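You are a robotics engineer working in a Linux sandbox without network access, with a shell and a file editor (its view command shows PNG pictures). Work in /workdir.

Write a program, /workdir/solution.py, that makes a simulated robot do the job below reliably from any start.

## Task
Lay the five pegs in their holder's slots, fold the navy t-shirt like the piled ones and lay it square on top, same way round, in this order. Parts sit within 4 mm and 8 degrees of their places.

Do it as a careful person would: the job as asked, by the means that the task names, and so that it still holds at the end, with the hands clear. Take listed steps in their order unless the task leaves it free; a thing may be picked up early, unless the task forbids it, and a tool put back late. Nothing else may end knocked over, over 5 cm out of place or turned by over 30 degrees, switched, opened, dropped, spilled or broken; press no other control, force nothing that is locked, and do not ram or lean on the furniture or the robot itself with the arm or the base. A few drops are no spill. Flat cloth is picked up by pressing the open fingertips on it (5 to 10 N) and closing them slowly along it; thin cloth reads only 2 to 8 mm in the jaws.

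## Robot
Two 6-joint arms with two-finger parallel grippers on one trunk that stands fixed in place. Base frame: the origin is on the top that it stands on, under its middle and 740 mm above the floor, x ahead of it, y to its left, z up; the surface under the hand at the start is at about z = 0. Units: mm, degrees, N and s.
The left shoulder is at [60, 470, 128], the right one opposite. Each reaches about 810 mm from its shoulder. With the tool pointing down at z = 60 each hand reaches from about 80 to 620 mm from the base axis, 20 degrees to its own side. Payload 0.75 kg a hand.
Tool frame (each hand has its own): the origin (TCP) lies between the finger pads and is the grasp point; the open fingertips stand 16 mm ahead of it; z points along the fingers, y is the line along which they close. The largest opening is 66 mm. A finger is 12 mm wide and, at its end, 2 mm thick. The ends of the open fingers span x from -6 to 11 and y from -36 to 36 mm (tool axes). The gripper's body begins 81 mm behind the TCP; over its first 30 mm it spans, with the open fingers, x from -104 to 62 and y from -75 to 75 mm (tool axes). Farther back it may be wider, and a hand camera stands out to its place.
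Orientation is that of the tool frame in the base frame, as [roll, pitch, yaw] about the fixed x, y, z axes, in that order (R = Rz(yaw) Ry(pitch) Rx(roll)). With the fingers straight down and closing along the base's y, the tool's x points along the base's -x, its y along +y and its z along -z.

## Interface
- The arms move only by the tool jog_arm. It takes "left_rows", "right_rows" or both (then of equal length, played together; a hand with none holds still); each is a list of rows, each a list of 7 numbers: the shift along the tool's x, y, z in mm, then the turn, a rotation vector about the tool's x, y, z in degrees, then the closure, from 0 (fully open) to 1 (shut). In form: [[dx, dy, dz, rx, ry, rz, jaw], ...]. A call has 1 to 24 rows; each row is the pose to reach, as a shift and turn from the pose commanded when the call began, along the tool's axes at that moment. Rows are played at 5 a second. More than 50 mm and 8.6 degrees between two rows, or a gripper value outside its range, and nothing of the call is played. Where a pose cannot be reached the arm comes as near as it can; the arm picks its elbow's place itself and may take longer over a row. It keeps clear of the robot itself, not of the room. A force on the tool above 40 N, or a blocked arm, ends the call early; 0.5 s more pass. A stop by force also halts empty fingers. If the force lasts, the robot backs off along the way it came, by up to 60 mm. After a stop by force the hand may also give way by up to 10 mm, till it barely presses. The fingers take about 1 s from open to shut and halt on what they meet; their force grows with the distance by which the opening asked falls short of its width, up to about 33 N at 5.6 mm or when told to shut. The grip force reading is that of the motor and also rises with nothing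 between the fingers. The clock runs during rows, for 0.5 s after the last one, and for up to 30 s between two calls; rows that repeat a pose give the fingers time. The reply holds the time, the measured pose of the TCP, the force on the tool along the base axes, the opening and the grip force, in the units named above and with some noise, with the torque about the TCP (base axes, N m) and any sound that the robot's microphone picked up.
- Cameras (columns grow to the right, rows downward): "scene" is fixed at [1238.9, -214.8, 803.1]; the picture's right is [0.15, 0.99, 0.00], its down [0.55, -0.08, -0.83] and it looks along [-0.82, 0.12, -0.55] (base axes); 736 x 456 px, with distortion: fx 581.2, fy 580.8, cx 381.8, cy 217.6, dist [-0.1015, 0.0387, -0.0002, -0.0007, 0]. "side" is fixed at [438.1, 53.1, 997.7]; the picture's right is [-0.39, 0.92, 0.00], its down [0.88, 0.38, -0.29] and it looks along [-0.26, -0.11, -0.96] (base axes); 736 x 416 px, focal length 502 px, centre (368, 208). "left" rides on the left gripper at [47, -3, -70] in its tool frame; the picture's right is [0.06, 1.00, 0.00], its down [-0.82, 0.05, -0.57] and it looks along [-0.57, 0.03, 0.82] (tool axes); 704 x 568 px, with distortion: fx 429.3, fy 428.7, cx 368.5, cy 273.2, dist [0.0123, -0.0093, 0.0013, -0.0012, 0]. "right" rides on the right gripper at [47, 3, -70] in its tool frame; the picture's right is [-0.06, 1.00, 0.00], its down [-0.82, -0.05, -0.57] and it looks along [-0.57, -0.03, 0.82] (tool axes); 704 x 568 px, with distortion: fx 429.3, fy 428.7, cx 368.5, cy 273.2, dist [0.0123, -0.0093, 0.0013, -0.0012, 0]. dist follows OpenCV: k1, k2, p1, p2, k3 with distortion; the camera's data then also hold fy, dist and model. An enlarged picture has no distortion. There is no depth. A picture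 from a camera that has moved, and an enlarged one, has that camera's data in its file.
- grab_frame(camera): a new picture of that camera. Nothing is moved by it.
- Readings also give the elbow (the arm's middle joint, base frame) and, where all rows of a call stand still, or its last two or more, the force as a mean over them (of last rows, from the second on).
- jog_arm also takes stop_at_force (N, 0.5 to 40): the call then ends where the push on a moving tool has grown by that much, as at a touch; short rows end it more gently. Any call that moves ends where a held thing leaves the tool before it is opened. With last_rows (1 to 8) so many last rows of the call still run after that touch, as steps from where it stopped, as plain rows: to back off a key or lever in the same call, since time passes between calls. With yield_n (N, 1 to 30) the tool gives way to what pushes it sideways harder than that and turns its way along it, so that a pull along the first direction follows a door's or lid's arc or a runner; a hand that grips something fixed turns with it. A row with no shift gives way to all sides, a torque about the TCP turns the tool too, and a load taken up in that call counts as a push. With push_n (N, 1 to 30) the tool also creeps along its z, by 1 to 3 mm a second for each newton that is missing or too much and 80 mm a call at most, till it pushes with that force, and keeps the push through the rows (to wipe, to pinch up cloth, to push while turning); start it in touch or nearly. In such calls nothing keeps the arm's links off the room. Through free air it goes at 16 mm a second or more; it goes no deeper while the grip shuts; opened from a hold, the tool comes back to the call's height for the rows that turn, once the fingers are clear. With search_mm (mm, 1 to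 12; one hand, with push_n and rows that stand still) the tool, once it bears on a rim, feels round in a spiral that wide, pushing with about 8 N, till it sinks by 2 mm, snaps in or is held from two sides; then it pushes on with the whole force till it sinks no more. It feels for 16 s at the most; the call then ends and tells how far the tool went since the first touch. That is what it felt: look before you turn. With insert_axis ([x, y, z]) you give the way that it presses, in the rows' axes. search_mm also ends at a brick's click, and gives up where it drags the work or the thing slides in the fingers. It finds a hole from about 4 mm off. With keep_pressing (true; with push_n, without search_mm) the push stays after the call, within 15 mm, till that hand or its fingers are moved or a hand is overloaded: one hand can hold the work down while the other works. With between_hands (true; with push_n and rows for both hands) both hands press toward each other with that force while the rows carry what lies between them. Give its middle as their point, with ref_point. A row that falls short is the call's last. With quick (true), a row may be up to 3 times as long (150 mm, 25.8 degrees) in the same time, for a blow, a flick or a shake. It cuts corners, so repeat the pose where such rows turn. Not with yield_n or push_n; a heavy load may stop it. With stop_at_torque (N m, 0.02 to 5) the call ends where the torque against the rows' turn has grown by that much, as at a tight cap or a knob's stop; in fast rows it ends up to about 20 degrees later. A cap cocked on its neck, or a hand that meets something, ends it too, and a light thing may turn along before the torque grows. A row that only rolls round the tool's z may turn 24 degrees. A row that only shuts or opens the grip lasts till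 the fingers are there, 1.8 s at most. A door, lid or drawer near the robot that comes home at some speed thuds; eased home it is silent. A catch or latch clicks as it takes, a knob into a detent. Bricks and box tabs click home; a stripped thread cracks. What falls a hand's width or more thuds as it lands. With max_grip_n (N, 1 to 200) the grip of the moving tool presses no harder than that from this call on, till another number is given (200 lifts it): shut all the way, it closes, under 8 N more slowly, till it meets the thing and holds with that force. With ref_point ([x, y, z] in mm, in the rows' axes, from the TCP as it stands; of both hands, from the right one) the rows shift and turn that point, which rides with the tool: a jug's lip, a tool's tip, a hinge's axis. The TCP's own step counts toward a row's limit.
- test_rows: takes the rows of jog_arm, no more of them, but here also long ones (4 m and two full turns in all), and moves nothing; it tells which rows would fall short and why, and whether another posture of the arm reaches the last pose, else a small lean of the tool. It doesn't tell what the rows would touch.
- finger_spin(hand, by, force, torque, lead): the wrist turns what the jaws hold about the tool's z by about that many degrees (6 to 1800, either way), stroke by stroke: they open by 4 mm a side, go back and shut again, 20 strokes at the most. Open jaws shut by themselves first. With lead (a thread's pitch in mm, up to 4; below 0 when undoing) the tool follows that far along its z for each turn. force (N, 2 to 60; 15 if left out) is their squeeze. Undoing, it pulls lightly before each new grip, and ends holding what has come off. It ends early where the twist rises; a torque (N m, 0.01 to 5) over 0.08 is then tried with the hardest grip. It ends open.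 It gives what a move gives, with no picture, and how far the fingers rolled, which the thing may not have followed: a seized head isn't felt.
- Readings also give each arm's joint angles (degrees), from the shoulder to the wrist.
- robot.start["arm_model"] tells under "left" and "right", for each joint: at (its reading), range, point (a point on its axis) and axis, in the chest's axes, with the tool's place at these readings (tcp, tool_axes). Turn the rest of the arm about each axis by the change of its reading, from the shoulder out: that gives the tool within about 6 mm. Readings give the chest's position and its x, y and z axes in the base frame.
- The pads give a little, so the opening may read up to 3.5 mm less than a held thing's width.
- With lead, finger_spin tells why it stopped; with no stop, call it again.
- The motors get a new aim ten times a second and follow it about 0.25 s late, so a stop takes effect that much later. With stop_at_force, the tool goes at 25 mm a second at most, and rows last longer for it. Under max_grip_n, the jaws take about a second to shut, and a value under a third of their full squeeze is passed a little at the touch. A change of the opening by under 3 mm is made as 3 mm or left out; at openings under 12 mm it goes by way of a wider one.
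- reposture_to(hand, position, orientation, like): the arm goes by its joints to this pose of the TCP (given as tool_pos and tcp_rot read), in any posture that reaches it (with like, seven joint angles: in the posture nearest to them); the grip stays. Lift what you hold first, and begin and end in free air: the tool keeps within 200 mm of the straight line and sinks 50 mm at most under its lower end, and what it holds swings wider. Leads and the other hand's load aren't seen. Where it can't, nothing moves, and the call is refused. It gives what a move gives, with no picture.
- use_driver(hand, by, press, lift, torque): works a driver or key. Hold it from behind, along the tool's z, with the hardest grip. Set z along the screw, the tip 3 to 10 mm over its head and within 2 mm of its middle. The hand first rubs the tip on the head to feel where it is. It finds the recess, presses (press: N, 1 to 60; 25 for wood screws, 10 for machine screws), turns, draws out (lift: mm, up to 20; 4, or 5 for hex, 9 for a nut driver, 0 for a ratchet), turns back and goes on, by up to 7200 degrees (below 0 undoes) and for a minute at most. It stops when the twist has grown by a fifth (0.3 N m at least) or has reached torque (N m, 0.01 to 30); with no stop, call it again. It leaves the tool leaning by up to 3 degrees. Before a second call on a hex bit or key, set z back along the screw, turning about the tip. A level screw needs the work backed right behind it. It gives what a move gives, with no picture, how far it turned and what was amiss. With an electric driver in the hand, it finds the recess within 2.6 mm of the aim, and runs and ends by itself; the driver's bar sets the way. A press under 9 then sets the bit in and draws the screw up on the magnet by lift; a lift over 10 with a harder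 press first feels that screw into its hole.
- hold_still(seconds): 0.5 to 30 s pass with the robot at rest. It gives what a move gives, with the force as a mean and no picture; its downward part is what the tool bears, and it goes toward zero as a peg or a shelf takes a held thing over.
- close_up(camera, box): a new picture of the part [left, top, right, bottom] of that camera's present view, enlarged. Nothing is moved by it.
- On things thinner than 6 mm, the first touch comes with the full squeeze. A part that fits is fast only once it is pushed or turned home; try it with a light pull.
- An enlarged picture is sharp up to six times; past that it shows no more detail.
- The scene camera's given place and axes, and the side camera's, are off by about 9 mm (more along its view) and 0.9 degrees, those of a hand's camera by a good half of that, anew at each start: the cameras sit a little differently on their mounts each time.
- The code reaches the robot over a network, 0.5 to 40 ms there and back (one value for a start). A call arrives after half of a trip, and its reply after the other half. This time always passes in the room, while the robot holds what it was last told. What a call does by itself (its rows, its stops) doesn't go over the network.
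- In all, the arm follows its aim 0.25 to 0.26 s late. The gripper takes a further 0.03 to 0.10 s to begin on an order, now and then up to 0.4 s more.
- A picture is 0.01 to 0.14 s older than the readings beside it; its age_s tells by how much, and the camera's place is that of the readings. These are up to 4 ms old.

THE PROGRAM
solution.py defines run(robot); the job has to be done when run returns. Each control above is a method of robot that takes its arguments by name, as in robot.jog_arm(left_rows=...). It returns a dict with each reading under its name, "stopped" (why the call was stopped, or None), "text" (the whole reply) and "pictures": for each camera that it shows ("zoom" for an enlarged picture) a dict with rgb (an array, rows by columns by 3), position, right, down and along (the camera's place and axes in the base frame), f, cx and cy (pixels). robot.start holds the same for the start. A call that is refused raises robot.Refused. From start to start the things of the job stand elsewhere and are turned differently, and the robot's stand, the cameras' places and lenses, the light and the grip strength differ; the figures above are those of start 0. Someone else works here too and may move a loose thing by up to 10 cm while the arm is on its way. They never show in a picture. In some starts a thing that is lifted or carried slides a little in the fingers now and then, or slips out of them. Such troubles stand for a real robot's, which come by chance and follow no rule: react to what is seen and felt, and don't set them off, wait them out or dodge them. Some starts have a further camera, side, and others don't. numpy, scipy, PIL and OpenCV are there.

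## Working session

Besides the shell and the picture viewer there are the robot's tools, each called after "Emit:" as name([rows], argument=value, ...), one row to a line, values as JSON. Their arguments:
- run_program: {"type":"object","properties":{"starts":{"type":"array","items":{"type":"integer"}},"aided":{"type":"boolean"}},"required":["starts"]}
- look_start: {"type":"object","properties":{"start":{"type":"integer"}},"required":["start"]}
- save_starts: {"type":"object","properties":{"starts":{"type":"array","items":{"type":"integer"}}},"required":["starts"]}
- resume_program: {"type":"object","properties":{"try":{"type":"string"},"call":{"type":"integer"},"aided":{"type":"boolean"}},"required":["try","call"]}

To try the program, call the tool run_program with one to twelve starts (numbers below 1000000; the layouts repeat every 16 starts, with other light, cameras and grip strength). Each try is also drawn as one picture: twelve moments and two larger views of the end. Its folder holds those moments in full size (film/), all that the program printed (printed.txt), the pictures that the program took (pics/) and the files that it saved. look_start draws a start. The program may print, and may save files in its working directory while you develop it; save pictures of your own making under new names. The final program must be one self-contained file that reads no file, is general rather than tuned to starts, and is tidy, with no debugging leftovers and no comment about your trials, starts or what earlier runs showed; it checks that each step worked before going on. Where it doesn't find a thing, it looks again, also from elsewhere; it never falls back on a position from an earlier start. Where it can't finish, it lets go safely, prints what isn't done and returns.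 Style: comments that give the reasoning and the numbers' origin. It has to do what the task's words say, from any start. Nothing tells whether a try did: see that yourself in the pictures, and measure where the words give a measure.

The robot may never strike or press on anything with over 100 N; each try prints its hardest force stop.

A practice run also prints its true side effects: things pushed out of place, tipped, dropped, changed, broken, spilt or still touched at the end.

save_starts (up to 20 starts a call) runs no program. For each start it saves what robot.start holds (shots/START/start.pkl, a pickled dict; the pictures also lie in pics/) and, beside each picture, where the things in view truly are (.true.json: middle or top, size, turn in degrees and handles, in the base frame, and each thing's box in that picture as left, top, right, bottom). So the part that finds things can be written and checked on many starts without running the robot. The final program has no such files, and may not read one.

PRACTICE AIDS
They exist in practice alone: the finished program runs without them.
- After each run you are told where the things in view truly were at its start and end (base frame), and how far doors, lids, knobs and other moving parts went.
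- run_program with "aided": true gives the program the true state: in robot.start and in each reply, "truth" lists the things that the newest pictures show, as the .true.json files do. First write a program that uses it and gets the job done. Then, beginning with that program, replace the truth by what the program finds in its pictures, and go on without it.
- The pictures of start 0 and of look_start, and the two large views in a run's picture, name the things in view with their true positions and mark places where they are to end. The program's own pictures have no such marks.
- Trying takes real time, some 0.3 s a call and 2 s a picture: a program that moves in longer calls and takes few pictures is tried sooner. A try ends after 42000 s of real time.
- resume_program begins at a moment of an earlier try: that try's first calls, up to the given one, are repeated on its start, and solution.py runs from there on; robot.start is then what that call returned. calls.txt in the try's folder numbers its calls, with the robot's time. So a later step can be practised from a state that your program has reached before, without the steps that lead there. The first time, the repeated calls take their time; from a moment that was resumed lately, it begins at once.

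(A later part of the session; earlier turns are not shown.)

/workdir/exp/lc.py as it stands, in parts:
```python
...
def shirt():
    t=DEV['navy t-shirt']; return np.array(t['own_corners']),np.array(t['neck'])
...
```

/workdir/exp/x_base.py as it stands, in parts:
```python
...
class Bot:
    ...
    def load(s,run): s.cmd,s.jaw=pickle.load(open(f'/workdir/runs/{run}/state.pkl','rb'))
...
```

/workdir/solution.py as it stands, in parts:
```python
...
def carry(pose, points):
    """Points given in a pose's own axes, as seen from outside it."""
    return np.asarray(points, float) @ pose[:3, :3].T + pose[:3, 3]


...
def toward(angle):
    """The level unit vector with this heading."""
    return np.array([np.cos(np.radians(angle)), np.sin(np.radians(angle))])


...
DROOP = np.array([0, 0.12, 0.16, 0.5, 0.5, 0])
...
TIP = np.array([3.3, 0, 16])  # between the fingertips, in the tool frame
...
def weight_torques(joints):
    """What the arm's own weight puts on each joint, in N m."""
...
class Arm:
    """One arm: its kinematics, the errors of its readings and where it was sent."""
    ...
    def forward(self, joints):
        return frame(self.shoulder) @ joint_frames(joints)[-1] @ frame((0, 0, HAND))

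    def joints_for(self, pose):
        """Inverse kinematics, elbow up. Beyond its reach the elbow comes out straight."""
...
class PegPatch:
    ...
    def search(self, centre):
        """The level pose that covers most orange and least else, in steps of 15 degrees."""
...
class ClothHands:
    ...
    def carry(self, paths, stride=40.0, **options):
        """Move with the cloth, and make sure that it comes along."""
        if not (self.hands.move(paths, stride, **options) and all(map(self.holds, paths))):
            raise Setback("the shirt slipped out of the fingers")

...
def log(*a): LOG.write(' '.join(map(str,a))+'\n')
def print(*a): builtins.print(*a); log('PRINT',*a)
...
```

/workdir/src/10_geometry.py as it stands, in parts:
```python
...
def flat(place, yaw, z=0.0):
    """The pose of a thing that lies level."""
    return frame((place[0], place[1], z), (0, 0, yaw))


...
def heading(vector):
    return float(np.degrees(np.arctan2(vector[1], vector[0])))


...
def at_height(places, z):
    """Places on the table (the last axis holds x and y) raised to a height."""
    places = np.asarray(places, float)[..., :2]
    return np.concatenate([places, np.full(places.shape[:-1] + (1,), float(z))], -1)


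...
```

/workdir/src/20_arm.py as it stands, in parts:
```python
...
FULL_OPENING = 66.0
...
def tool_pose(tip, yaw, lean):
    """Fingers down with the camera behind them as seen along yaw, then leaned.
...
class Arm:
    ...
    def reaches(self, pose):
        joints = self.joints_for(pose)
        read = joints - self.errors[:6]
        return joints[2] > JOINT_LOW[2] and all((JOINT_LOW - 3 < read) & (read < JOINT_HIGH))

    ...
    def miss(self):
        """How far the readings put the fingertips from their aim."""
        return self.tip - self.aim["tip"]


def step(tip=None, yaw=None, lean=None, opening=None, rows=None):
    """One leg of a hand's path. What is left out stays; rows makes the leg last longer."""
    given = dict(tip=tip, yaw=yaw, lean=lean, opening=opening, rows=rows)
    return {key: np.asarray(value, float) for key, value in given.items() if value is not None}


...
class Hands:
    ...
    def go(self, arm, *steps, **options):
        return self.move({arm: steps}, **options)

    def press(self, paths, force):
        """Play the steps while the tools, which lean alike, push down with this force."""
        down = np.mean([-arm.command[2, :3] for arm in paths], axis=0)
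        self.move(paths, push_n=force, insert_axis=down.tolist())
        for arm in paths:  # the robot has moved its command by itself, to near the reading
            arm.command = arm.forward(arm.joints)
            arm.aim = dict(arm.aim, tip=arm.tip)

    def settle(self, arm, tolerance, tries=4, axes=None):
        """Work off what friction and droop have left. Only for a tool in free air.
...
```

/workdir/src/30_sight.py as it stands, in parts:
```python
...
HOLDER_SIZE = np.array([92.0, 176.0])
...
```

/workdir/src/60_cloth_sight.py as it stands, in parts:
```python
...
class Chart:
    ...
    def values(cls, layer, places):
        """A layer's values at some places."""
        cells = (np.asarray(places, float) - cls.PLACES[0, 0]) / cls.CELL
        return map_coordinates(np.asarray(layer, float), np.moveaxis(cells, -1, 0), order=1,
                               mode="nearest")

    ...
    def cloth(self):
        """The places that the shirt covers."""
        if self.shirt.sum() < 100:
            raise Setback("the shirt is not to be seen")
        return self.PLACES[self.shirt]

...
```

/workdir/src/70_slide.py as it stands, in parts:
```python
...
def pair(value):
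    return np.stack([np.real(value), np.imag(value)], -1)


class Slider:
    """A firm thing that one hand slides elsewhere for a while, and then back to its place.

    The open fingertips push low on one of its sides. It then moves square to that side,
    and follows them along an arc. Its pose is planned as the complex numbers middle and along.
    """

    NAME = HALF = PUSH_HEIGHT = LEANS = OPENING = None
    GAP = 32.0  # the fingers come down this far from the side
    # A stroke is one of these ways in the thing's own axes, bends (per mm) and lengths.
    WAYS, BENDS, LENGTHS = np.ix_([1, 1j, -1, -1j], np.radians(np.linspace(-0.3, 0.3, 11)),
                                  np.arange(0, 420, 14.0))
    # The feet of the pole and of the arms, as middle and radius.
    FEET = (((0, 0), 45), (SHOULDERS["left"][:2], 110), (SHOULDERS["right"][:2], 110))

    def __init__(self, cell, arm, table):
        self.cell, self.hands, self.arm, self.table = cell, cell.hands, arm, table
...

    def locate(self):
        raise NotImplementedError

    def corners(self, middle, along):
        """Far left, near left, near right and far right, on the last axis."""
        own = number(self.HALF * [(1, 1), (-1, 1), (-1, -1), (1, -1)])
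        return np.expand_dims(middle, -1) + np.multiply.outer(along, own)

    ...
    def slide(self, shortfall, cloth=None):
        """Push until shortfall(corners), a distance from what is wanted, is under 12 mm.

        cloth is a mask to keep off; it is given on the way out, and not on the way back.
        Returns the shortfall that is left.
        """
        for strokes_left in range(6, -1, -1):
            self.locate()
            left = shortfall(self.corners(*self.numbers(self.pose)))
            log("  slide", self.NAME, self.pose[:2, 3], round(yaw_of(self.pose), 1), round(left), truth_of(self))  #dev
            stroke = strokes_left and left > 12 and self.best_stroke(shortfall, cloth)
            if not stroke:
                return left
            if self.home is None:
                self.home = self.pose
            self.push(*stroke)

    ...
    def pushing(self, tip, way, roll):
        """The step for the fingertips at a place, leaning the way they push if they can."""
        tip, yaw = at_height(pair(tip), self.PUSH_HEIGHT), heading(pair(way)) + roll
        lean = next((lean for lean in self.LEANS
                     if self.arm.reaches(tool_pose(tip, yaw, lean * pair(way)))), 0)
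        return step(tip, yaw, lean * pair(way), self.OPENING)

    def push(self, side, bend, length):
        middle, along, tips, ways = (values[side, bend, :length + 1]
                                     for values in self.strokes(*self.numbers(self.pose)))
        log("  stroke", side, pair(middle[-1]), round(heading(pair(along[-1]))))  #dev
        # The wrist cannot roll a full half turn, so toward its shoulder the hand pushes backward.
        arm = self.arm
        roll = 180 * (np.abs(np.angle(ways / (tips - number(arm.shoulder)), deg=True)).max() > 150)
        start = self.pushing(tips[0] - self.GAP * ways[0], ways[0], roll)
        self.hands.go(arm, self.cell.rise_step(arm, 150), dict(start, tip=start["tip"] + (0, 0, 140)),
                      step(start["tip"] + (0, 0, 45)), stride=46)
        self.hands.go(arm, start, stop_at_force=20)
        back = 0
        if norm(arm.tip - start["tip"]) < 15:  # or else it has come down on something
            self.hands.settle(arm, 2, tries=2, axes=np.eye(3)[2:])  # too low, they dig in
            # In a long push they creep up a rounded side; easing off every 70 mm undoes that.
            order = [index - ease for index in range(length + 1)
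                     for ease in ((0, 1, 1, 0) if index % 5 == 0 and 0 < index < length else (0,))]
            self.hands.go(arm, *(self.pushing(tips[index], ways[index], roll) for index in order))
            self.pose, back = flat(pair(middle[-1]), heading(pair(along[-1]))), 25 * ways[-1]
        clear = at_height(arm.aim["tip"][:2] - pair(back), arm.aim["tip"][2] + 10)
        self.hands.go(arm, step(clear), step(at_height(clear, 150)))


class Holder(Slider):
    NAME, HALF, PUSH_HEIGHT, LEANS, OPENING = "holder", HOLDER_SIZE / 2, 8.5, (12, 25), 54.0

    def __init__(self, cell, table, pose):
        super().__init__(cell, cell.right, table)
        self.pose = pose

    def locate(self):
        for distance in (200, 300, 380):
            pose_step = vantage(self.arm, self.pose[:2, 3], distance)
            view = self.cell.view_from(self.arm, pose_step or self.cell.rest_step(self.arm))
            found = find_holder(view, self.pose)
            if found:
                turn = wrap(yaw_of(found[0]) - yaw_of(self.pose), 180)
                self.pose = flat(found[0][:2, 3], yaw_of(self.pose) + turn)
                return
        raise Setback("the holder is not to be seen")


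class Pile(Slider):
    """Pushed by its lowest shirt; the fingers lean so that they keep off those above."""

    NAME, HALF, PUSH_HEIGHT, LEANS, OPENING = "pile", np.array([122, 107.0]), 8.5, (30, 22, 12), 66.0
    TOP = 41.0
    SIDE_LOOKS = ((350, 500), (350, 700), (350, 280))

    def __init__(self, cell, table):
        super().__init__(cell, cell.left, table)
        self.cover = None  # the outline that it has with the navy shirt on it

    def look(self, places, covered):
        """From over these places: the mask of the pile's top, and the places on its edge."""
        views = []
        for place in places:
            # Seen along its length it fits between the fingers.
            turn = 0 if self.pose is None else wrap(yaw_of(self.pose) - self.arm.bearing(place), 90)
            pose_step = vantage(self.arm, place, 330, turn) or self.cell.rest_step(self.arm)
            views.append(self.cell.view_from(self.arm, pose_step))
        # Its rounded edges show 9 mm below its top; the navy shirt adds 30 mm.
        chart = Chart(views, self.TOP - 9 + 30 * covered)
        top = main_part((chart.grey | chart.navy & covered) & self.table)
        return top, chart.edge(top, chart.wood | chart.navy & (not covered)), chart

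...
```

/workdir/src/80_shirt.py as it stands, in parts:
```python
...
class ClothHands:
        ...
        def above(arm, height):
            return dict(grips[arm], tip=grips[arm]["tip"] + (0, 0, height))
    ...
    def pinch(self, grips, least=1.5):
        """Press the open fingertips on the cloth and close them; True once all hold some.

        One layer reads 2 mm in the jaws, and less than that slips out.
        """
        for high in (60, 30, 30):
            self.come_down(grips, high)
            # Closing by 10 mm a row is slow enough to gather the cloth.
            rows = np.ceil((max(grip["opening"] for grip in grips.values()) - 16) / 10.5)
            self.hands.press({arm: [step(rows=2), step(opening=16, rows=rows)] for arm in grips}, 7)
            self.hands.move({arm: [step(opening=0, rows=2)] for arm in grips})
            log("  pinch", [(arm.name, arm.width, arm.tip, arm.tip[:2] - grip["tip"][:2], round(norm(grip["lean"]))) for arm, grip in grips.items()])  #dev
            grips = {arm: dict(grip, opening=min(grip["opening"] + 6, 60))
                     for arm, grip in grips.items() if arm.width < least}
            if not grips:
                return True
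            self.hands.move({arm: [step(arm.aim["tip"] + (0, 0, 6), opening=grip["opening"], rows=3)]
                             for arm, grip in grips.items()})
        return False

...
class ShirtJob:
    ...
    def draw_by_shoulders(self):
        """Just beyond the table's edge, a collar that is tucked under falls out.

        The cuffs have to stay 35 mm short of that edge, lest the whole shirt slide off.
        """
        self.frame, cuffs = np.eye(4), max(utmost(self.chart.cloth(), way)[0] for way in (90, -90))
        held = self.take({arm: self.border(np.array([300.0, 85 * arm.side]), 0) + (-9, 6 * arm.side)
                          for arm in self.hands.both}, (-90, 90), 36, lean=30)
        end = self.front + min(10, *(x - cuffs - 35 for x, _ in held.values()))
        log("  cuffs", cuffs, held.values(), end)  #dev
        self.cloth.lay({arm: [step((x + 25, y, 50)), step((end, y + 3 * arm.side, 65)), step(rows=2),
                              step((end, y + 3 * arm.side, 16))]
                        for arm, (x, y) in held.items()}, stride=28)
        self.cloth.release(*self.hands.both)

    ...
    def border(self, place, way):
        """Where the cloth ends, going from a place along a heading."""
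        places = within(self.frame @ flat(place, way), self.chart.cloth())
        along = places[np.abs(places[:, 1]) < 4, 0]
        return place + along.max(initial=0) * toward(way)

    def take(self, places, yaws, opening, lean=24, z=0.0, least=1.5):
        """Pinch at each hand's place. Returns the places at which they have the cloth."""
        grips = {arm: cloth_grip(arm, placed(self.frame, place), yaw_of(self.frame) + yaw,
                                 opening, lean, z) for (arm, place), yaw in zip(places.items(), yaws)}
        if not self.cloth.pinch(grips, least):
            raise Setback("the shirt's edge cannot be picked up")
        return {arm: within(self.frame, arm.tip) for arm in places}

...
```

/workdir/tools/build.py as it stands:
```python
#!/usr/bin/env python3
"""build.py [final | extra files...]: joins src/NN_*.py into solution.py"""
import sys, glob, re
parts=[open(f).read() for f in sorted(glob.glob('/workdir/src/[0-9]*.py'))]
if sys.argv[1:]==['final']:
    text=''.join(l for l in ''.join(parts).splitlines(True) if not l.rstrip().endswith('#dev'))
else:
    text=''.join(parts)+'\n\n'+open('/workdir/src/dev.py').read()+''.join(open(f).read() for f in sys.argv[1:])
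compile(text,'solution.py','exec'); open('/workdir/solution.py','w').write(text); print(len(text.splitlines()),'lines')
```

View /workdir/v/a.png

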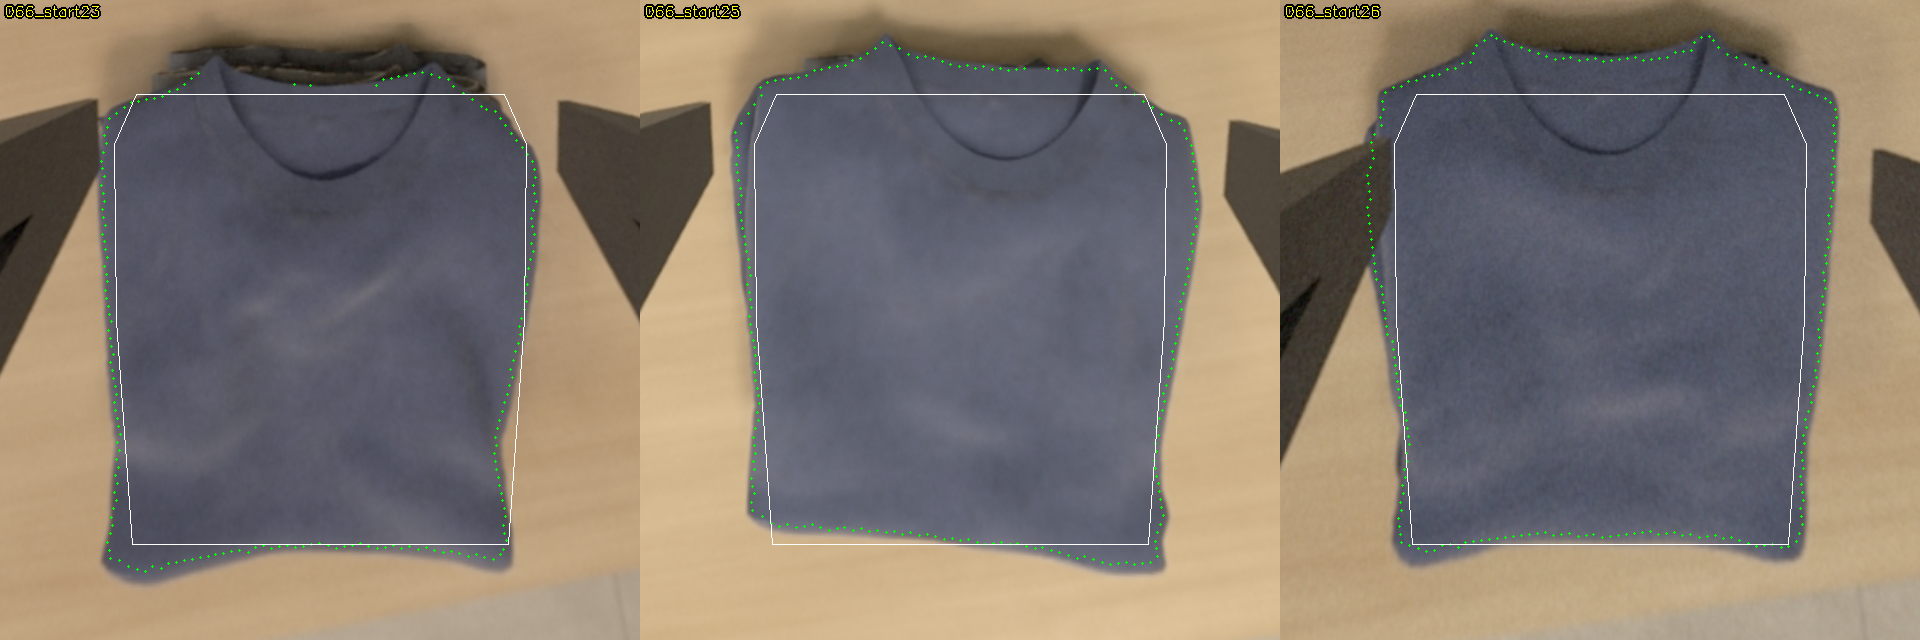

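View /workdir/v/m.png

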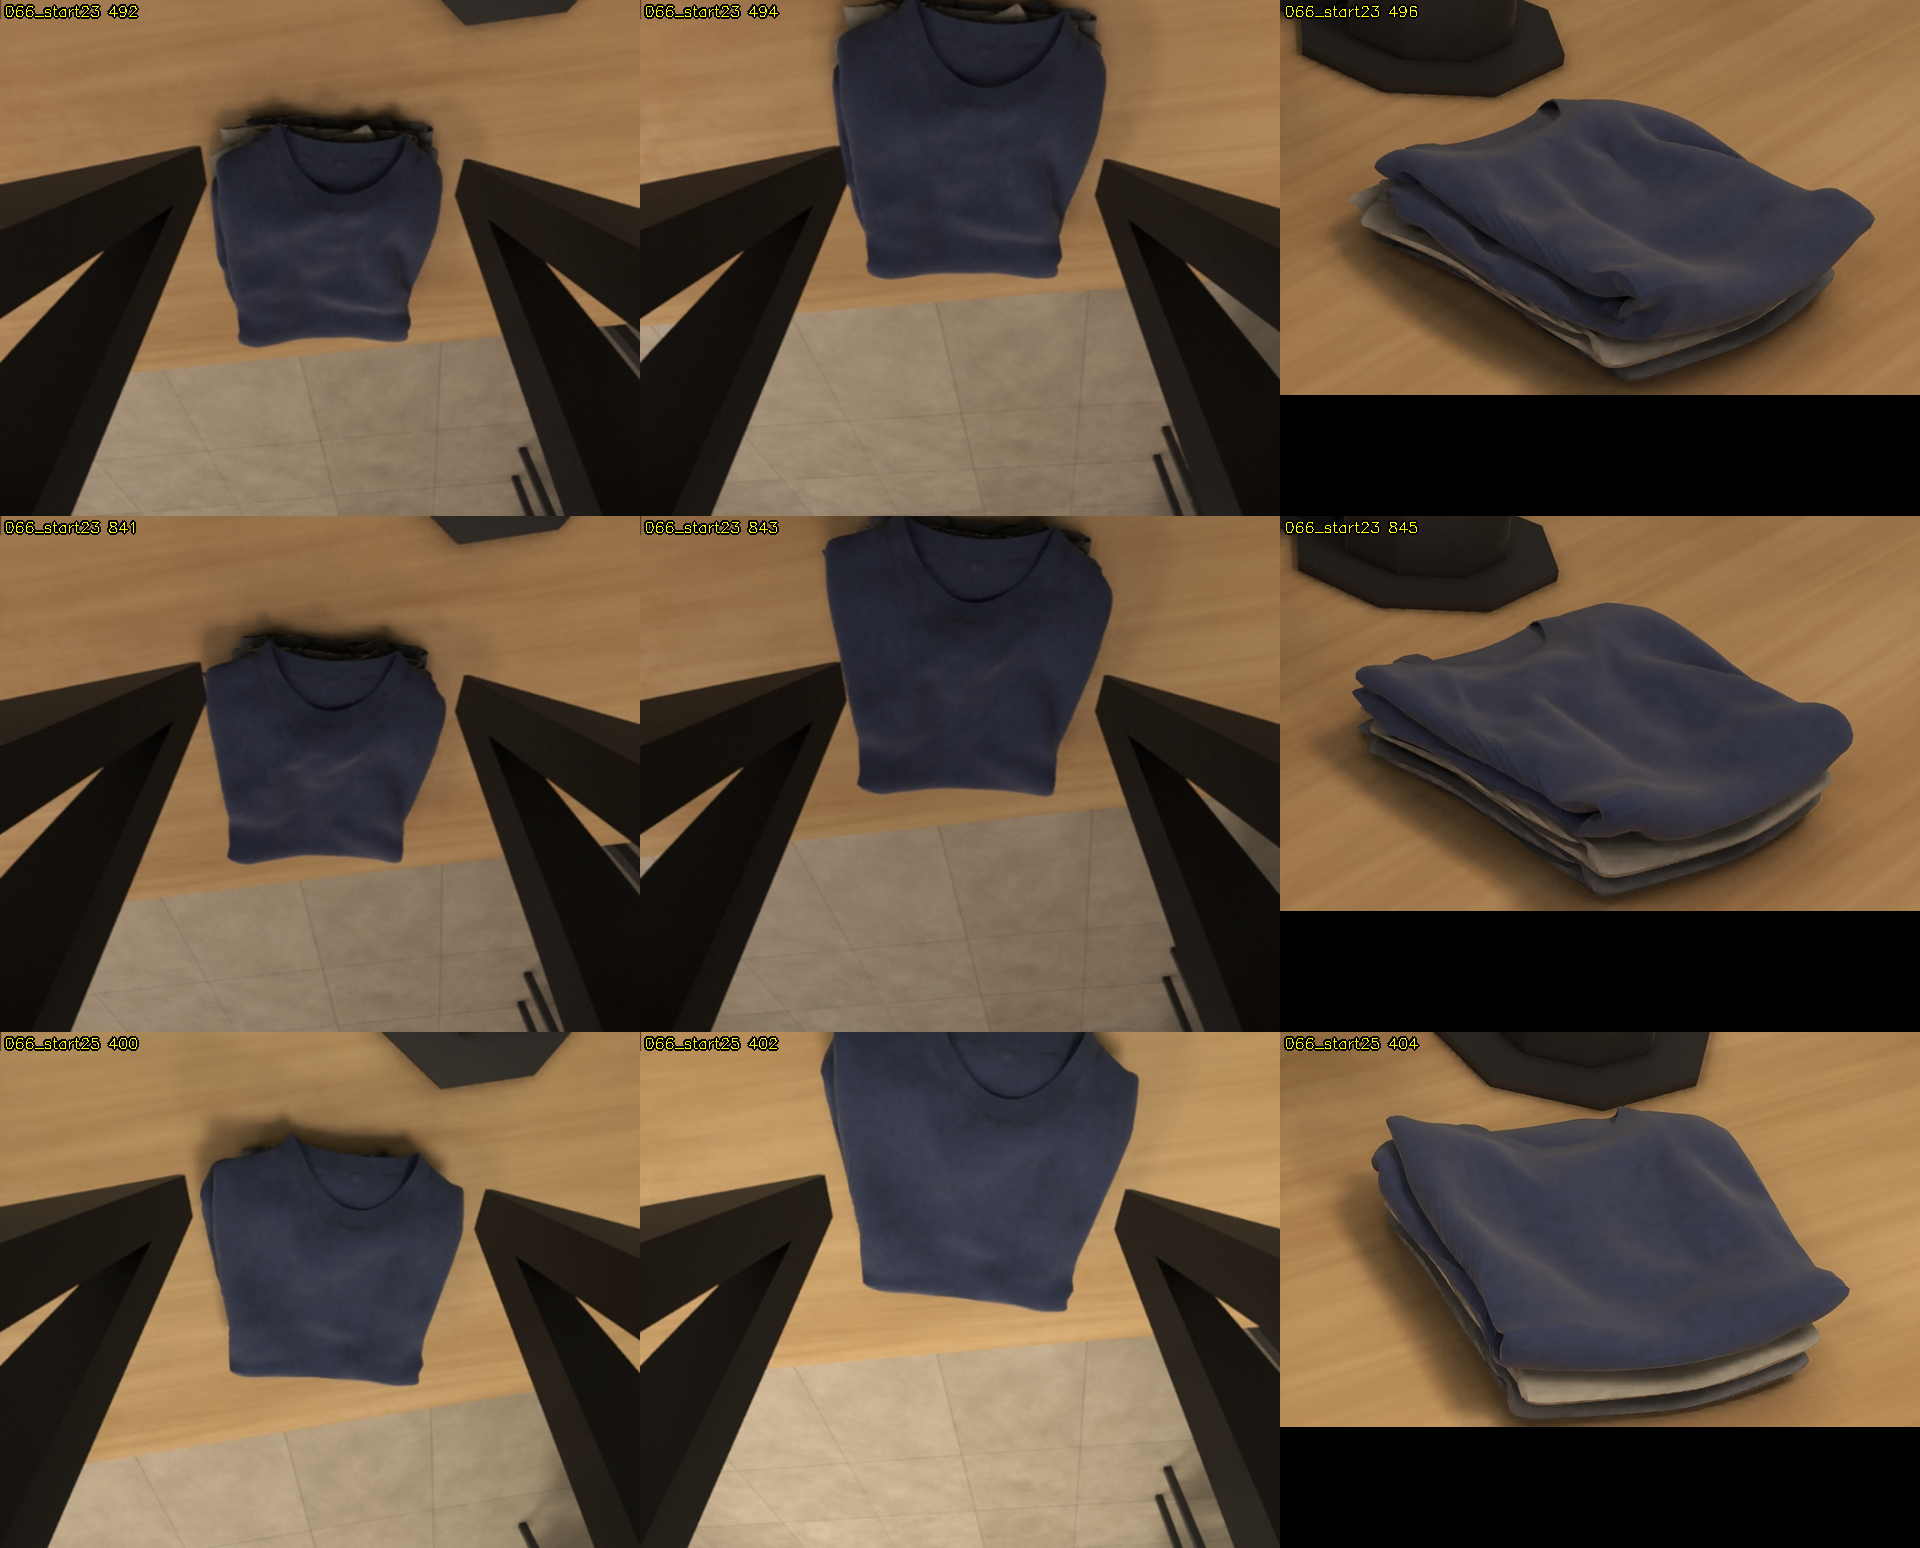

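```bash
cd /workdir && rm -rf src_bak_066 && cp -r src src_bak_066 && python3 - <<'EOF'
import re
def sub(path,old,new):
    s=open(path).read(); assert s.count(old)==1,(path,old,s.count(old)); open(path,'w').write(s.replace(old,new))
P='src/70_slide.py'
sub(P,"    NAME = HALF = PUSH_HEIGHT = LEANS = OPENING = None\n","    NAME = HALF = OPENING = None\n")
sub(P,'''    def locate(self):
        raise NotImplementedError
''','''    def locate(self):
        raise NotImplementedError

    def postures(self):
        """How the fingers may push, best first: their lean and the height of their tips."""
        raise NotImplementedError
''')
sub(P,"for strokes_left in range(6, -1, -1):","for strokes_left in range(9, -1, -1):")
sub(P,'''        tip, yaw = at_height(pair(tip), self.PUSH_HEIGHT), heading(pair(way)) + roll
        lean = next((lean for lean in self.LEANS
                     if self.arm.reaches(tool_pose(tip, yaw, lean * pair(way)))), 0)
        return step(tip, yaw, lean * pair(way), self.OPENING)
''','''        postures = self.postures()
        for lean, height in (*postures, (0, min(postures)[1])):
            pose = at_height(pair(tip), height), heading(pair(way)) + roll, lean * pair(way)
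            if self.arm.reaches(tool_pose(*pose)):
                break
        return step(*pose, self.OPENING)
''')
sub(P,'''            self.hands.settle(arm, 2, tries=2, axes=np.eye(3)[2:])  # too low, they dig in
            # In a long push they creep up a rounded side; easing off every 70 mm undoes that.
            order = [index - ease for index in range(length + 1)
                     for ease in ((0, 1, 1, 0) if index % 5 == 0 and 0 < index < length else (0,))]
            self.hands.go(arm, *(self.pushing(tips[index], ways[index], roll) for index in order))
            self.pose, back = flat(pair(middle[-1]), heading(pair(along[-1]))), 25 * ways[-1]
''','''            # Too low the fingertips dig into the table, and too high they climb a rounded side.
            # So their height is set with care, and felt again every 70 mm.
            self.hands.settle(arm, 1.3, tries=3, axes=np.eye(3)[2:])
            for part in np.array_split(np.arange(length + 1), length // 5 + 1):
                steps = (self.pushing(tips[index], ways[index], roll) for index in part)
                if not self.hands.go(arm, *steps) or arm.miss()[2] > 4.5:
                    break
            end = part[-1]
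            self.pose, back = flat(pair(middle[end]), heading(pair(along[end]))), 25 * ways[end]
''')
sub(P,'''    NAME, HALF, PUSH_HEIGHT, LEANS, OPENING = "holder", HOLDER_SIZE / 2, 8.5, (12, 25), 54.0
''','''    NAME, HALF, OPENING = "holder", HOLDER_SIZE / 2, 54.0
''')
sub(P,'''        self.pose = pose

    def locate(self):
        for distance''','''        self.pose = pose

    def postures(self):
        return (12, 8.5), (25, 8.5)

    def locate(self):
        for distance''')
sub(P,'''    """Pushed by its lowest shirt; the fingers lean so that they keep off those above."""

    NAME, HALF, PUSH_HEIGHT, LEANS, OPENING = "pile", np.array([122, 107.0]), 8.5, (30, 22, 12), 66.0
''','''    """Pushed by its lowest shirt, below the middle of that shirt's 21 mm."""

    NAME, HALF, OPENING = "pile", np.array([122, 107.0]), FULL_OPENING
''')
sub(P,'''    def look(self, places, covered):
''','''    def postures(self):
        """Leaning by 15 degrees the fingers' edges are upright; by 30 they miss the navy shirt."""
        return ((15, 5.5), (25, 6.5)) if self.cover is None else ((30, 8.5), (22, 7), (15, 5.5))

    def look(self, places, covered):
''')
P='src/80_shirt.py'
sub(P,'''            # Closing by 10 mm a row is slow enough to gather the cloth.
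            rows = np.ceil((max(grip["opening"] for grip in grips.values()) - 16) / 10.5)
            self.hands.press({arm: [step(rows=2), step(opening=16, rows=rows)] for arm in grips}, 7)
''','''            # The push needs a row more for each millimetre that a hand has stopped too high.
            # Closing by 10 mm a row is slow enough to gather the cloth.
            wait = np.clip(2 + max(arm.miss()[2] for arm in grips), 2, 12)
            rows = np.ceil((max(grip["opening"] for grip in grips.values()) - 16) / 10.5)
            self.hands.press({arm: [step(rows=wait), step(opening=16, rows=rows)]
                              for arm in grips}, 7)
''')
sub(P,'''        held = self.take({arm: self.border(np.array([300.0, 85 * arm.side]), 0) + (-9, 6 * arm.side)
                          for arm in self.hands.both}, (-90, 90), 36, lean=30)
        end = self.front + min(10, *(x - cuffs - 35 for x, _ in held.values()))
''','''        # Both fingers stand on the cloth, between the shoulder's edge and the pleat.
        held = self.take({arm: self.border(np.array([300.0, 85 * arm.side]), 0) + (-29, 6 * arm.side)
                          for arm in self.hands.both}, (-90, 90), 40, lean=30)
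        end = self.front + min(-8, *(x - cuffs - 35 for x, _ in held.values()))
''')
EOF
python3 tools/build.py && python3 tools/lint.py; grep -n "PUSH_HEIGHT\|LEANS" -r src
```

```text
2454 lines
```

```bash
cd /workdir && grep -B3 -E "^  pinch.*'right', 0\.[08], array\(\[3[45][0-9]" runs/066_start24/log.txt | sed 's/array//g' | cut -c1-130 | head -40; for s in 23 25 26; do awk '/DONE fetch/{f=1;n=0} f&&n<12{if(n>4)print;n++}' runs/066_start$s/log.txt | sed 's/array//g' | cut -c1-150; done
```

```text
    t=435.9 w=1323 #274 n=1 r tip=[348.2  12.8  10.3] miss=[ 4.2 -1.2  3.3] F=[0.4 1.  1.4] w=45.8
    t=437.6 w=1356 #275 n=5 r tip=[349.8  14.2   6.8] miss=[ 5.8  0.2 -0.2] F=[-1.2 -1.4  0.9] w=16.1
    t=438.6 w=1373 #276 n=2 r tip=[349.5  18.3  16.6] miss=[-0.3  4.2  9.8] F=[0.  0.5 0.3] w=0.0
  pinch [('right', 0.0, ([349.5,  18.3,  16.6]), ([5.5, 4.3]), 24)]
--
    t=441.6 w=1386 #279 n=1 r tip=[346.4  16.6  14.9] miss=[2.4 2.6 7.9] F=[-0.4 -2.2  0.8] w=51.5
    t=443.6 w=1409 #280 n=6 r tip=[348.   19.7  13.2] miss=[4.  5.7 6.2] F=[-0.8 -0.4  1.5] w=16.4
    t=444.5 w=1414 #281 n=2 r tip=[350.2  21.4  23.1] miss=[2.2 1.7 9.9] F=[-2.  -3.5 -0.4] w=0.0
  pinch [('right', 0.0, ([350.2,  21.4,  23.1]), ([6.2, 7.4]), 24)]
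--
    t=447.7 w=1425 #284 n=1 r tip=[345.1  15.9  13.6] miss=[1.1 1.9 6.6] F=[ 0.6 -0.2  0.3] w=58.5
    t=450.4 w=1467 #285 n=6 r tip=[348.4  18.6   7. ] miss=[ 4.4  4.6 -0. ] F=[1.1 1.4 1.5] w=16.4
    t=451.3 w=1482 #286 n=2 r tip=[348.7  20.3  15.5] miss=[0.3 1.7 8.5] F=[-3.8 -4.3 -0.6] w=0.0
  pinch [('right', 0.0, ([348.7,  20.3,  15.5]), ([4.7, 6.3]), 24)]
--
    t=457.4 w=1493 #292 n=1 r tip=[343.6  15.3  16.4] miss=[-0.4  3.3  9.4] F=[1.  0.6 0.9] w=46.0
    t=459.2 w=1516 #293 n=5 r tip=[345.2  16.   12.5] miss=[1.2 4.  5.5] F=[-0.4 -0.9  1.1] w=16.1
    t=460.1 w=1520 #294 n=2 r tip=[346.2  18.4  23.1] miss=[ 1.   2.4 10.6] F=[-3.9 -4.3 -0.6] w=0.0
  pinch [('right', 0.0, ([346.2,  18.4,  23.1]), ([2.2, 6.4]), 24)]
--
    t=463.2 w=1527 #297 n=1 r tip=[344.8  13.9  15.5] miss=[0.8 1.9 8.5] F=[0.3 0.2 1. ] w=52.3
    t=465.8 w=1566 #298 n=6 r tip=[346.7  16.3   6.7] miss=[ 2.7  4.3 -0.3] F=[-0.2 -0.2  0.5] w=16.4
    t=466.7 w=1581 #299 n=2 r tip=[348.9  18.5  16.9] miss=[ 2.1  2.2 10.2] F=[-3.5 -4.  -0.4] w=0.0
  pinch [('right', 0.0, ([348.9,  18.5,  16.9]), ([4.9, 6.5]), 24)]
--
    t=469.8 w=1590 #302 n=1 r tip=[345.5  13.3  14.7] miss=[1.5 1.3 7.7] F=[-0.4 -0.1  2. ] w=57.2
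    t=471.9 w=1617 #303 n=6 r tip=[346.5  14.2  12.1] miss=[2.5 2.2 5.1] F=[-1.6 -2.5  1.2] w=15.6
    t=472.9 w=1624 #304 n=2 r tip=[347.1  17.1  21.4] miss=[0.7 2.8 9.3] F=[-4.5 -4.7 -1.2] w=0.0
  pinch [('right', 0.0, ([347.1,  17.1,  21.4]), ([3.1, 5.1]), 24)]
--
    t=479.1 w=1634 #310 n=1 r tip=[346.4  16.1  16. ] miss=[2.4 4.1 9. ] F=[0.9 0.2 2. ] w=45.5
    t=480.8 w=1656 #311 n=5 r tip=[347.7  17.4  12.6] miss=[3.7 5.4 5.6] F=[-1.2 -1.1  0.9] w=15.9
    t=481.8 w=1664 #312 n=2 r tip=[349.9  19.4  23.1] miss=[ 2.2  2.  10.5] F=[-0.5 -1.5  0.2] w=0.0
  pinch [('right', 0.0, ([349.9,  19.4,  23.1]), ([5.9, 7.4]), 24)]
--
    t=484.8 w=1670 #315 n=1 r tip=[346.1  14.9  16.2] miss=[2.1 2.9 9.2] F=[0.3 1.1 2. ] w=51.7
    t=487.4 w=1710 #316 n=6 r tip=[348.9  17.1   5.5] miss=[ 4.9  5.1 -1.5] F=[-1.4 -1.1  1.5] w=15.9
    t=488.3 w=1727 #317 n=2 r tip=[349.1  19.2  14.3] miss=[0.3 2.1 8.9] F=[-3.  -4.6  0. ] w=0.0
  pinch [('right', 0.0, ([349.1,  19.2,  14.3]), ([5.1, 7.2]), 24)]
--
    t=797.6 w=5690 #480 n=1 l tip=[331.6  91.1   9.1] miss=[-0.2 -0.8 -0.9] F=[0.8 0.9 5. ] w=44.9
    t=797.6 w=5690 #480 n=1 r tip=[330.2 -83.1  11. ] miss=[0.1 1.1 1. ] F=[0.8 1.4 3.4] w=45.9
    t=800.3 w=5729 #481 n=5 l tip=[337.1  87.5   8.1] miss=[ 5.3 -4.5 -1.9] F=[ 0.6 -0.6  3.2] w=14.9 !! stopped in row 5 (left hand): the held thing 
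    t=800.3 w=5729 #481 n=5 r tip=[334.  -79.5   7.9] miss=[ 3.9  4.6 -2.1] F=[-0.1  0.2  4. ] w=15.8 !! stopped in row 5 (left hand): the held thing 
    t=801.2 w=5756 #482 n=2 l tip=[339.4  83.5  17.1] miss=[ 2.3 -4.   9. ] F=[-0.2  2.   0.1] w=6.9
    t=801.2 w=5756 #482 n=2 r tip=[336.1 -75.7  16.6] miss=[2.1 3.9 8.7] F=[0.5 0.3 0.4] w=5.9
  pinch [('left', 6.9, ([339.4,  83.5,  17.1]), ([ 7.6, -8.4]), 20), ('right', 5.9, ([336.1, -75.7,  16.6]), ([6. , 8.5]), 20)]
    t=1390.8 w=10073 #829 n=1 l tip=[336.5  89.7   9.4] miss=[ 0.3 -0.6 -0.6] F=[-0.1 -1.4  3.7] w=45.2
    t=1390.8 w=10073 #829 n=1 r tip=[329.4 -80.   10.9] miss=[-0.2  1.8  0.9] F=[0.3 0.1 2.2] w=45.2
    t=1396.9 w=10156 #830 n=5 l tip=[343.   86.4   7.6] miss=[ 6.8 -3.9 -2.4] F=[0.6 0.7 8. ] w=14.9
    t=1396.9 w=10156 #830 n=5 r tip=[335.6 -77.3   7.2] miss=[ 6.   4.5 -2.8] F=[2.3 0.  7.3] w=15.5
    t=1398.3 w=10177 #831 n=2 l tip=[341.9  86.3   9.8] miss=[-1.1 -0.1  2.2] F=[-0.3  1.8  0.9] w=8.2
    t=1398.3 w=10177 #831 n=2 r tip=[333.  -77.2   8.5] miss=[-2.6  0.1  1.3] F=[-2.6 -2.   1.2] w=6.9
  pinch [('left', 8.2, ([341.9,  86.3,   9.8]), ([ 5.7, -4. ]), 20), ('right', 6.9, ([333. , -77.2,   8.5]), ([3.4, 4.6]), 20)]
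    t=635.5 w=3453 #388 n=1 l tip=[338.  103.5  10.4] miss=[ 0.6 -0.2  0.4] F=[-1.6  2.5  3.5] w=45.9
    t=635.5 w=3453 #388 n=1 r tip=[342.2 -75.3  10.3] miss=[-0.4 -0.9  0.3] F=[0.2 0.6 6.6] w=45.1
    t=638.9 w=3520 #389 n=5 l tip=[343.7 100.4   9. ] miss=[ 6.2 -3.4 -1. ] F=[ 2.4 -1.3  7.5] w=15.3
    t=638.9 w=3520 #389 n=5 r tip=[348.  -71.3   9.4] miss=[ 5.4  3.1 -0.6] F=[ 0.3 -0.9  8.4] w=15.6
    t=640.4 w=3557 #390 n=2 l tip=[341.2 100.2  11.1] miss=[-2.5 -0.1  2.1] F=[0.4 0.5 1.7] w=7.2
    t=640.4 w=3557 #390 n=2 r tip=[347.3 -70.4  11.6] miss=[-0.8  0.9  2.1] F=[0.6 0.2 1.2] w=6.3
  pinch [('left', 7.2, ([341.2, 100.2,  11.1]), ([ 3.7, -3.5]), 20), ('right', 6.3, ([347.3, -70.4,  11.6]), ([4.7, 4. ]), 20)]
    t=762.7 w=4143 #483 n=1 l tip=[337.2  96.8   9.7] miss=[ 4.5  2.4 -0.3] F=[ 0.3 -0.4  2. ] w=45.8
    t=762.7 w=4143 #483 n=1 r tip=[319.1 -79.   10.8] miss=[-4.2  2.7  0.8] F=[-0.6 -0.7  5.2] w=45.8
    t=764.9 w=4200 #484 n=5 l tip=[342.4  93.8   6.2] miss=[ 9.8 -0.7 -3.8] F=[-0.2  1.9  8.6] w=15.0
    t=764.9 w=4200 #484 n=5 r tip=[323.  -76.3  10.2] miss=[-0.3  5.4  0.2] F=[-0.2 -0.4  7.9] w=15.4
    t=766.3 w=4231 #485 n=2 l tip=[342.5  93.8   7.5] miss=[0.1 0.  1.2] F=[-2.1  2.3  3.2] w=7.4
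    t=766.3 w=4231 #485 n=2 r tip=[321.3 -73.6  11.6] miss=[-1.7  2.7  1.4] F=[-0.9 -0.1  1.3] w=7.0
  pinch [('left', 7.4, ([342.5,  93.8,   7.5]), ([ 9.9, -0.7]), 20), ('right', 7.0, ([321.3, -73.6,  11.6]), ([-1.9,  8.1]), 20)]
```

```bash
cd /workdir && cat > /tmp/t2.py <<'EOF'
import sys,os,pickle,re,glob; os.chdir('/tmp'); sys.path.insert(0,'/workdir')
from solution import *
st=pickle.load(open('/workdir/shots/0/start.pkl','rb'))
a=Arm('right',st)
for tip,yaw in (((430,-88,5),90),((345,15,5),90),((95,-165,5),180),((335,-77,8),90),((420,-245,4),0),((215,-150,4),90)):
    j=a.joints_for(tool_pose(tip,yaw,24*toward(yaw))); d=carry(a.forward(j-DROOP*weight_torques(j)),TIP)-carry(a.forward(j),TIP); print(tip,d)
D=[]
for f in sorted(glob.glob('/workdir/runs/06[246]*/log.txt')):
    L=open(f).read().split('\n')
    for i,l in enumerate(L):
        if l.startswith('  pinch'):
            for h,w in re.findall(r"\('(left|right)', ([\d.]+)",l):
                R=lambda m:[np.array(list(map(float,g.split()))) for g in re.search(r'tip=\[([^\]]*)\] miss=\[([^\]]*)\] F=\[([^\]]*)\]',m).groups()]
                rows=[m for m in L[max(0,i-8):i] if f' {h[0]} tip=' in m][-3:]; pre,pr,sh=map(R,rows)
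                nx=[R(m) for m in L[i:i+14] if f' {h[0]} tip=' in m]
                D.append((pr[2][2],sh[0][2]-pr[0][2],sh[2][2],np.mean([n[1][2] for n in nx[:3]]),pre[1][2],'!!' in rows[1],float(w),h=='right'))
D=np.array(D,float)
for lo,hi in ((-5,2),(2,3.5),(3.5,5),(5,6.5),(6.5,7.5),(7.5,8.5),(8.5,20)):
  for hand in (0,1):
    m=(D[:,0]>=lo)&(D[:,0]<hi)&(D[:,7]==hand)
    if m.any(): print(lo,hi,'LR'[hand],m.sum(),'rise %.1f  Fshut %.1f  later miss %.1f +-%.1f  miss before %.1f  empty %.2f'%(D[m,1].mean(),D[m,2].mean(),D[m,3].mean(),D[m,3].std(),D[m,4].mean(),(D[m,6]<1.5).mean()))
print('stopped',D[D[:,5]>0])
EOF
python3 /tmp/t2.py; grep -h "held thing" runs/066_start23/log.txt | head -2 | cut -c1-700
```

```text
(430, -88, 5) [ 4.3  3.7 12.2]
(345, 15, 5) [ 3.3  4.9 13.6]
(95, -165, 5) [1.  3.8 4.7]
(335, -77, 8) [ 3.6  4.2 10. ]
(420, -245, 4) [4.1 3.3 7.9]
(215, -150, 4) [2.7 4.  5.7]
-5 2 R 13 rise 9.3  Fshut -0.2  later miss 6.9 +-1.9  miss before 7.8  empty 1.00
2 3.5 L 2 rise 6.4  Fshut -0.1  later miss 3.8 +-2.6  miss before -1.4  empty 0.00
2 3.5 R 2 rise 5.4  Fshut 0.0  later miss 3.9 +-1.7  miss before 5.7  empty 1.00
3.5 5 L 2 rise 4.8  Fshut 0.1  later miss 1.9 +-5.2  miss before -0.6  empty 0.00
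3.5 5 R 9 rise 3.4  Fshut -0.2  later miss 4.5 +-7.1  miss before 0.9  empty 0.44
5 6.5 L 8 rise 1.8  Fshut 0.5  later miss nan +-nan  miss before -0.8  empty 0.00
5 6.5 R 9 rise 4.8  Fshut 0.2  later miss -1.6 +-3.7  miss before 0.2  empty 0.33
6.5 7.5 L 17 rise 0.8  Fshut 1.8  later miss nan +-nan  miss before -0.5  empty 0.00
6.5 7.5 R 12 rise 1.2  Fshut 1.4  later miss -1.9 +-2.8  miss before 0.3  empty 0.17
7.5 8.5 L 25 rise 0.6  Fshut 2.3  later miss nan +-nan  miss before -0.7  empty 0.00
7.5 8.5 R 27 rise 1.1  Fshut 1.8  later miss -2.9 +-4.2  miss before 2.2  empty 0.07
8.5 20 L 44 rise 0.5  Fshut 2.5  later miss -3.7 +-2.5  miss before -1.0  empty 0.00
8.5 20 R 50 rise 1.3  Fshut 1.4  later miss -3.4 +-4.5  miss before 0.6  empty 0.06
stopped [[ 4.2  8.6  0.   7.1  0.5  1.   5.9  0. ]
 [ 3.8  6.6 -1.6 13.9  1.2  1.   6.6  1. ]
 [ 3.2  9.   0.1  6.5 -0.9  1.   6.9  0. ]
 [ 4.   8.7  0.4 19.5  1.   1.   5.9  1. ]]
    t=800.3 w=5729 #481 n=5 l tip=[337.1  87.5   8.1] miss=[ 5.3 -4.5 -1.9] F=[ 0.6 -0.6  3.2] w=14.9 !! stopped in row 5 (left hand): the held thing left the tool; the commanded pose is now the measured one ['stopped in row 5 (left hand): the held thing left the tool; the commanded pose is now the measured one']
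    t=800.3 w=5729 #481 n=5 r tip=[334.  -79.5   7.9] miss=[ 3.9  4.6 -2.1] F=[-0.1  0.2  4. ] w=15.8 !! stopped in row 5 (left hand): the held thing left the tool; the commanded pose is now the measured one ['stopped in row 5 (left hand): the held thing left the tool; the commanded pose is now the measured one']
numpy/_core/fromnumeric.py:3860: RuntimeWarning: Mean of empty slice.
  return _methods._mean(a, axis=axis, dtype=dtype,
numpy/_core/_methods.py:144: RuntimeWarning: invalid value encountered in scalar divide
  ret = ret.dtype.type(ret / rcount)
```

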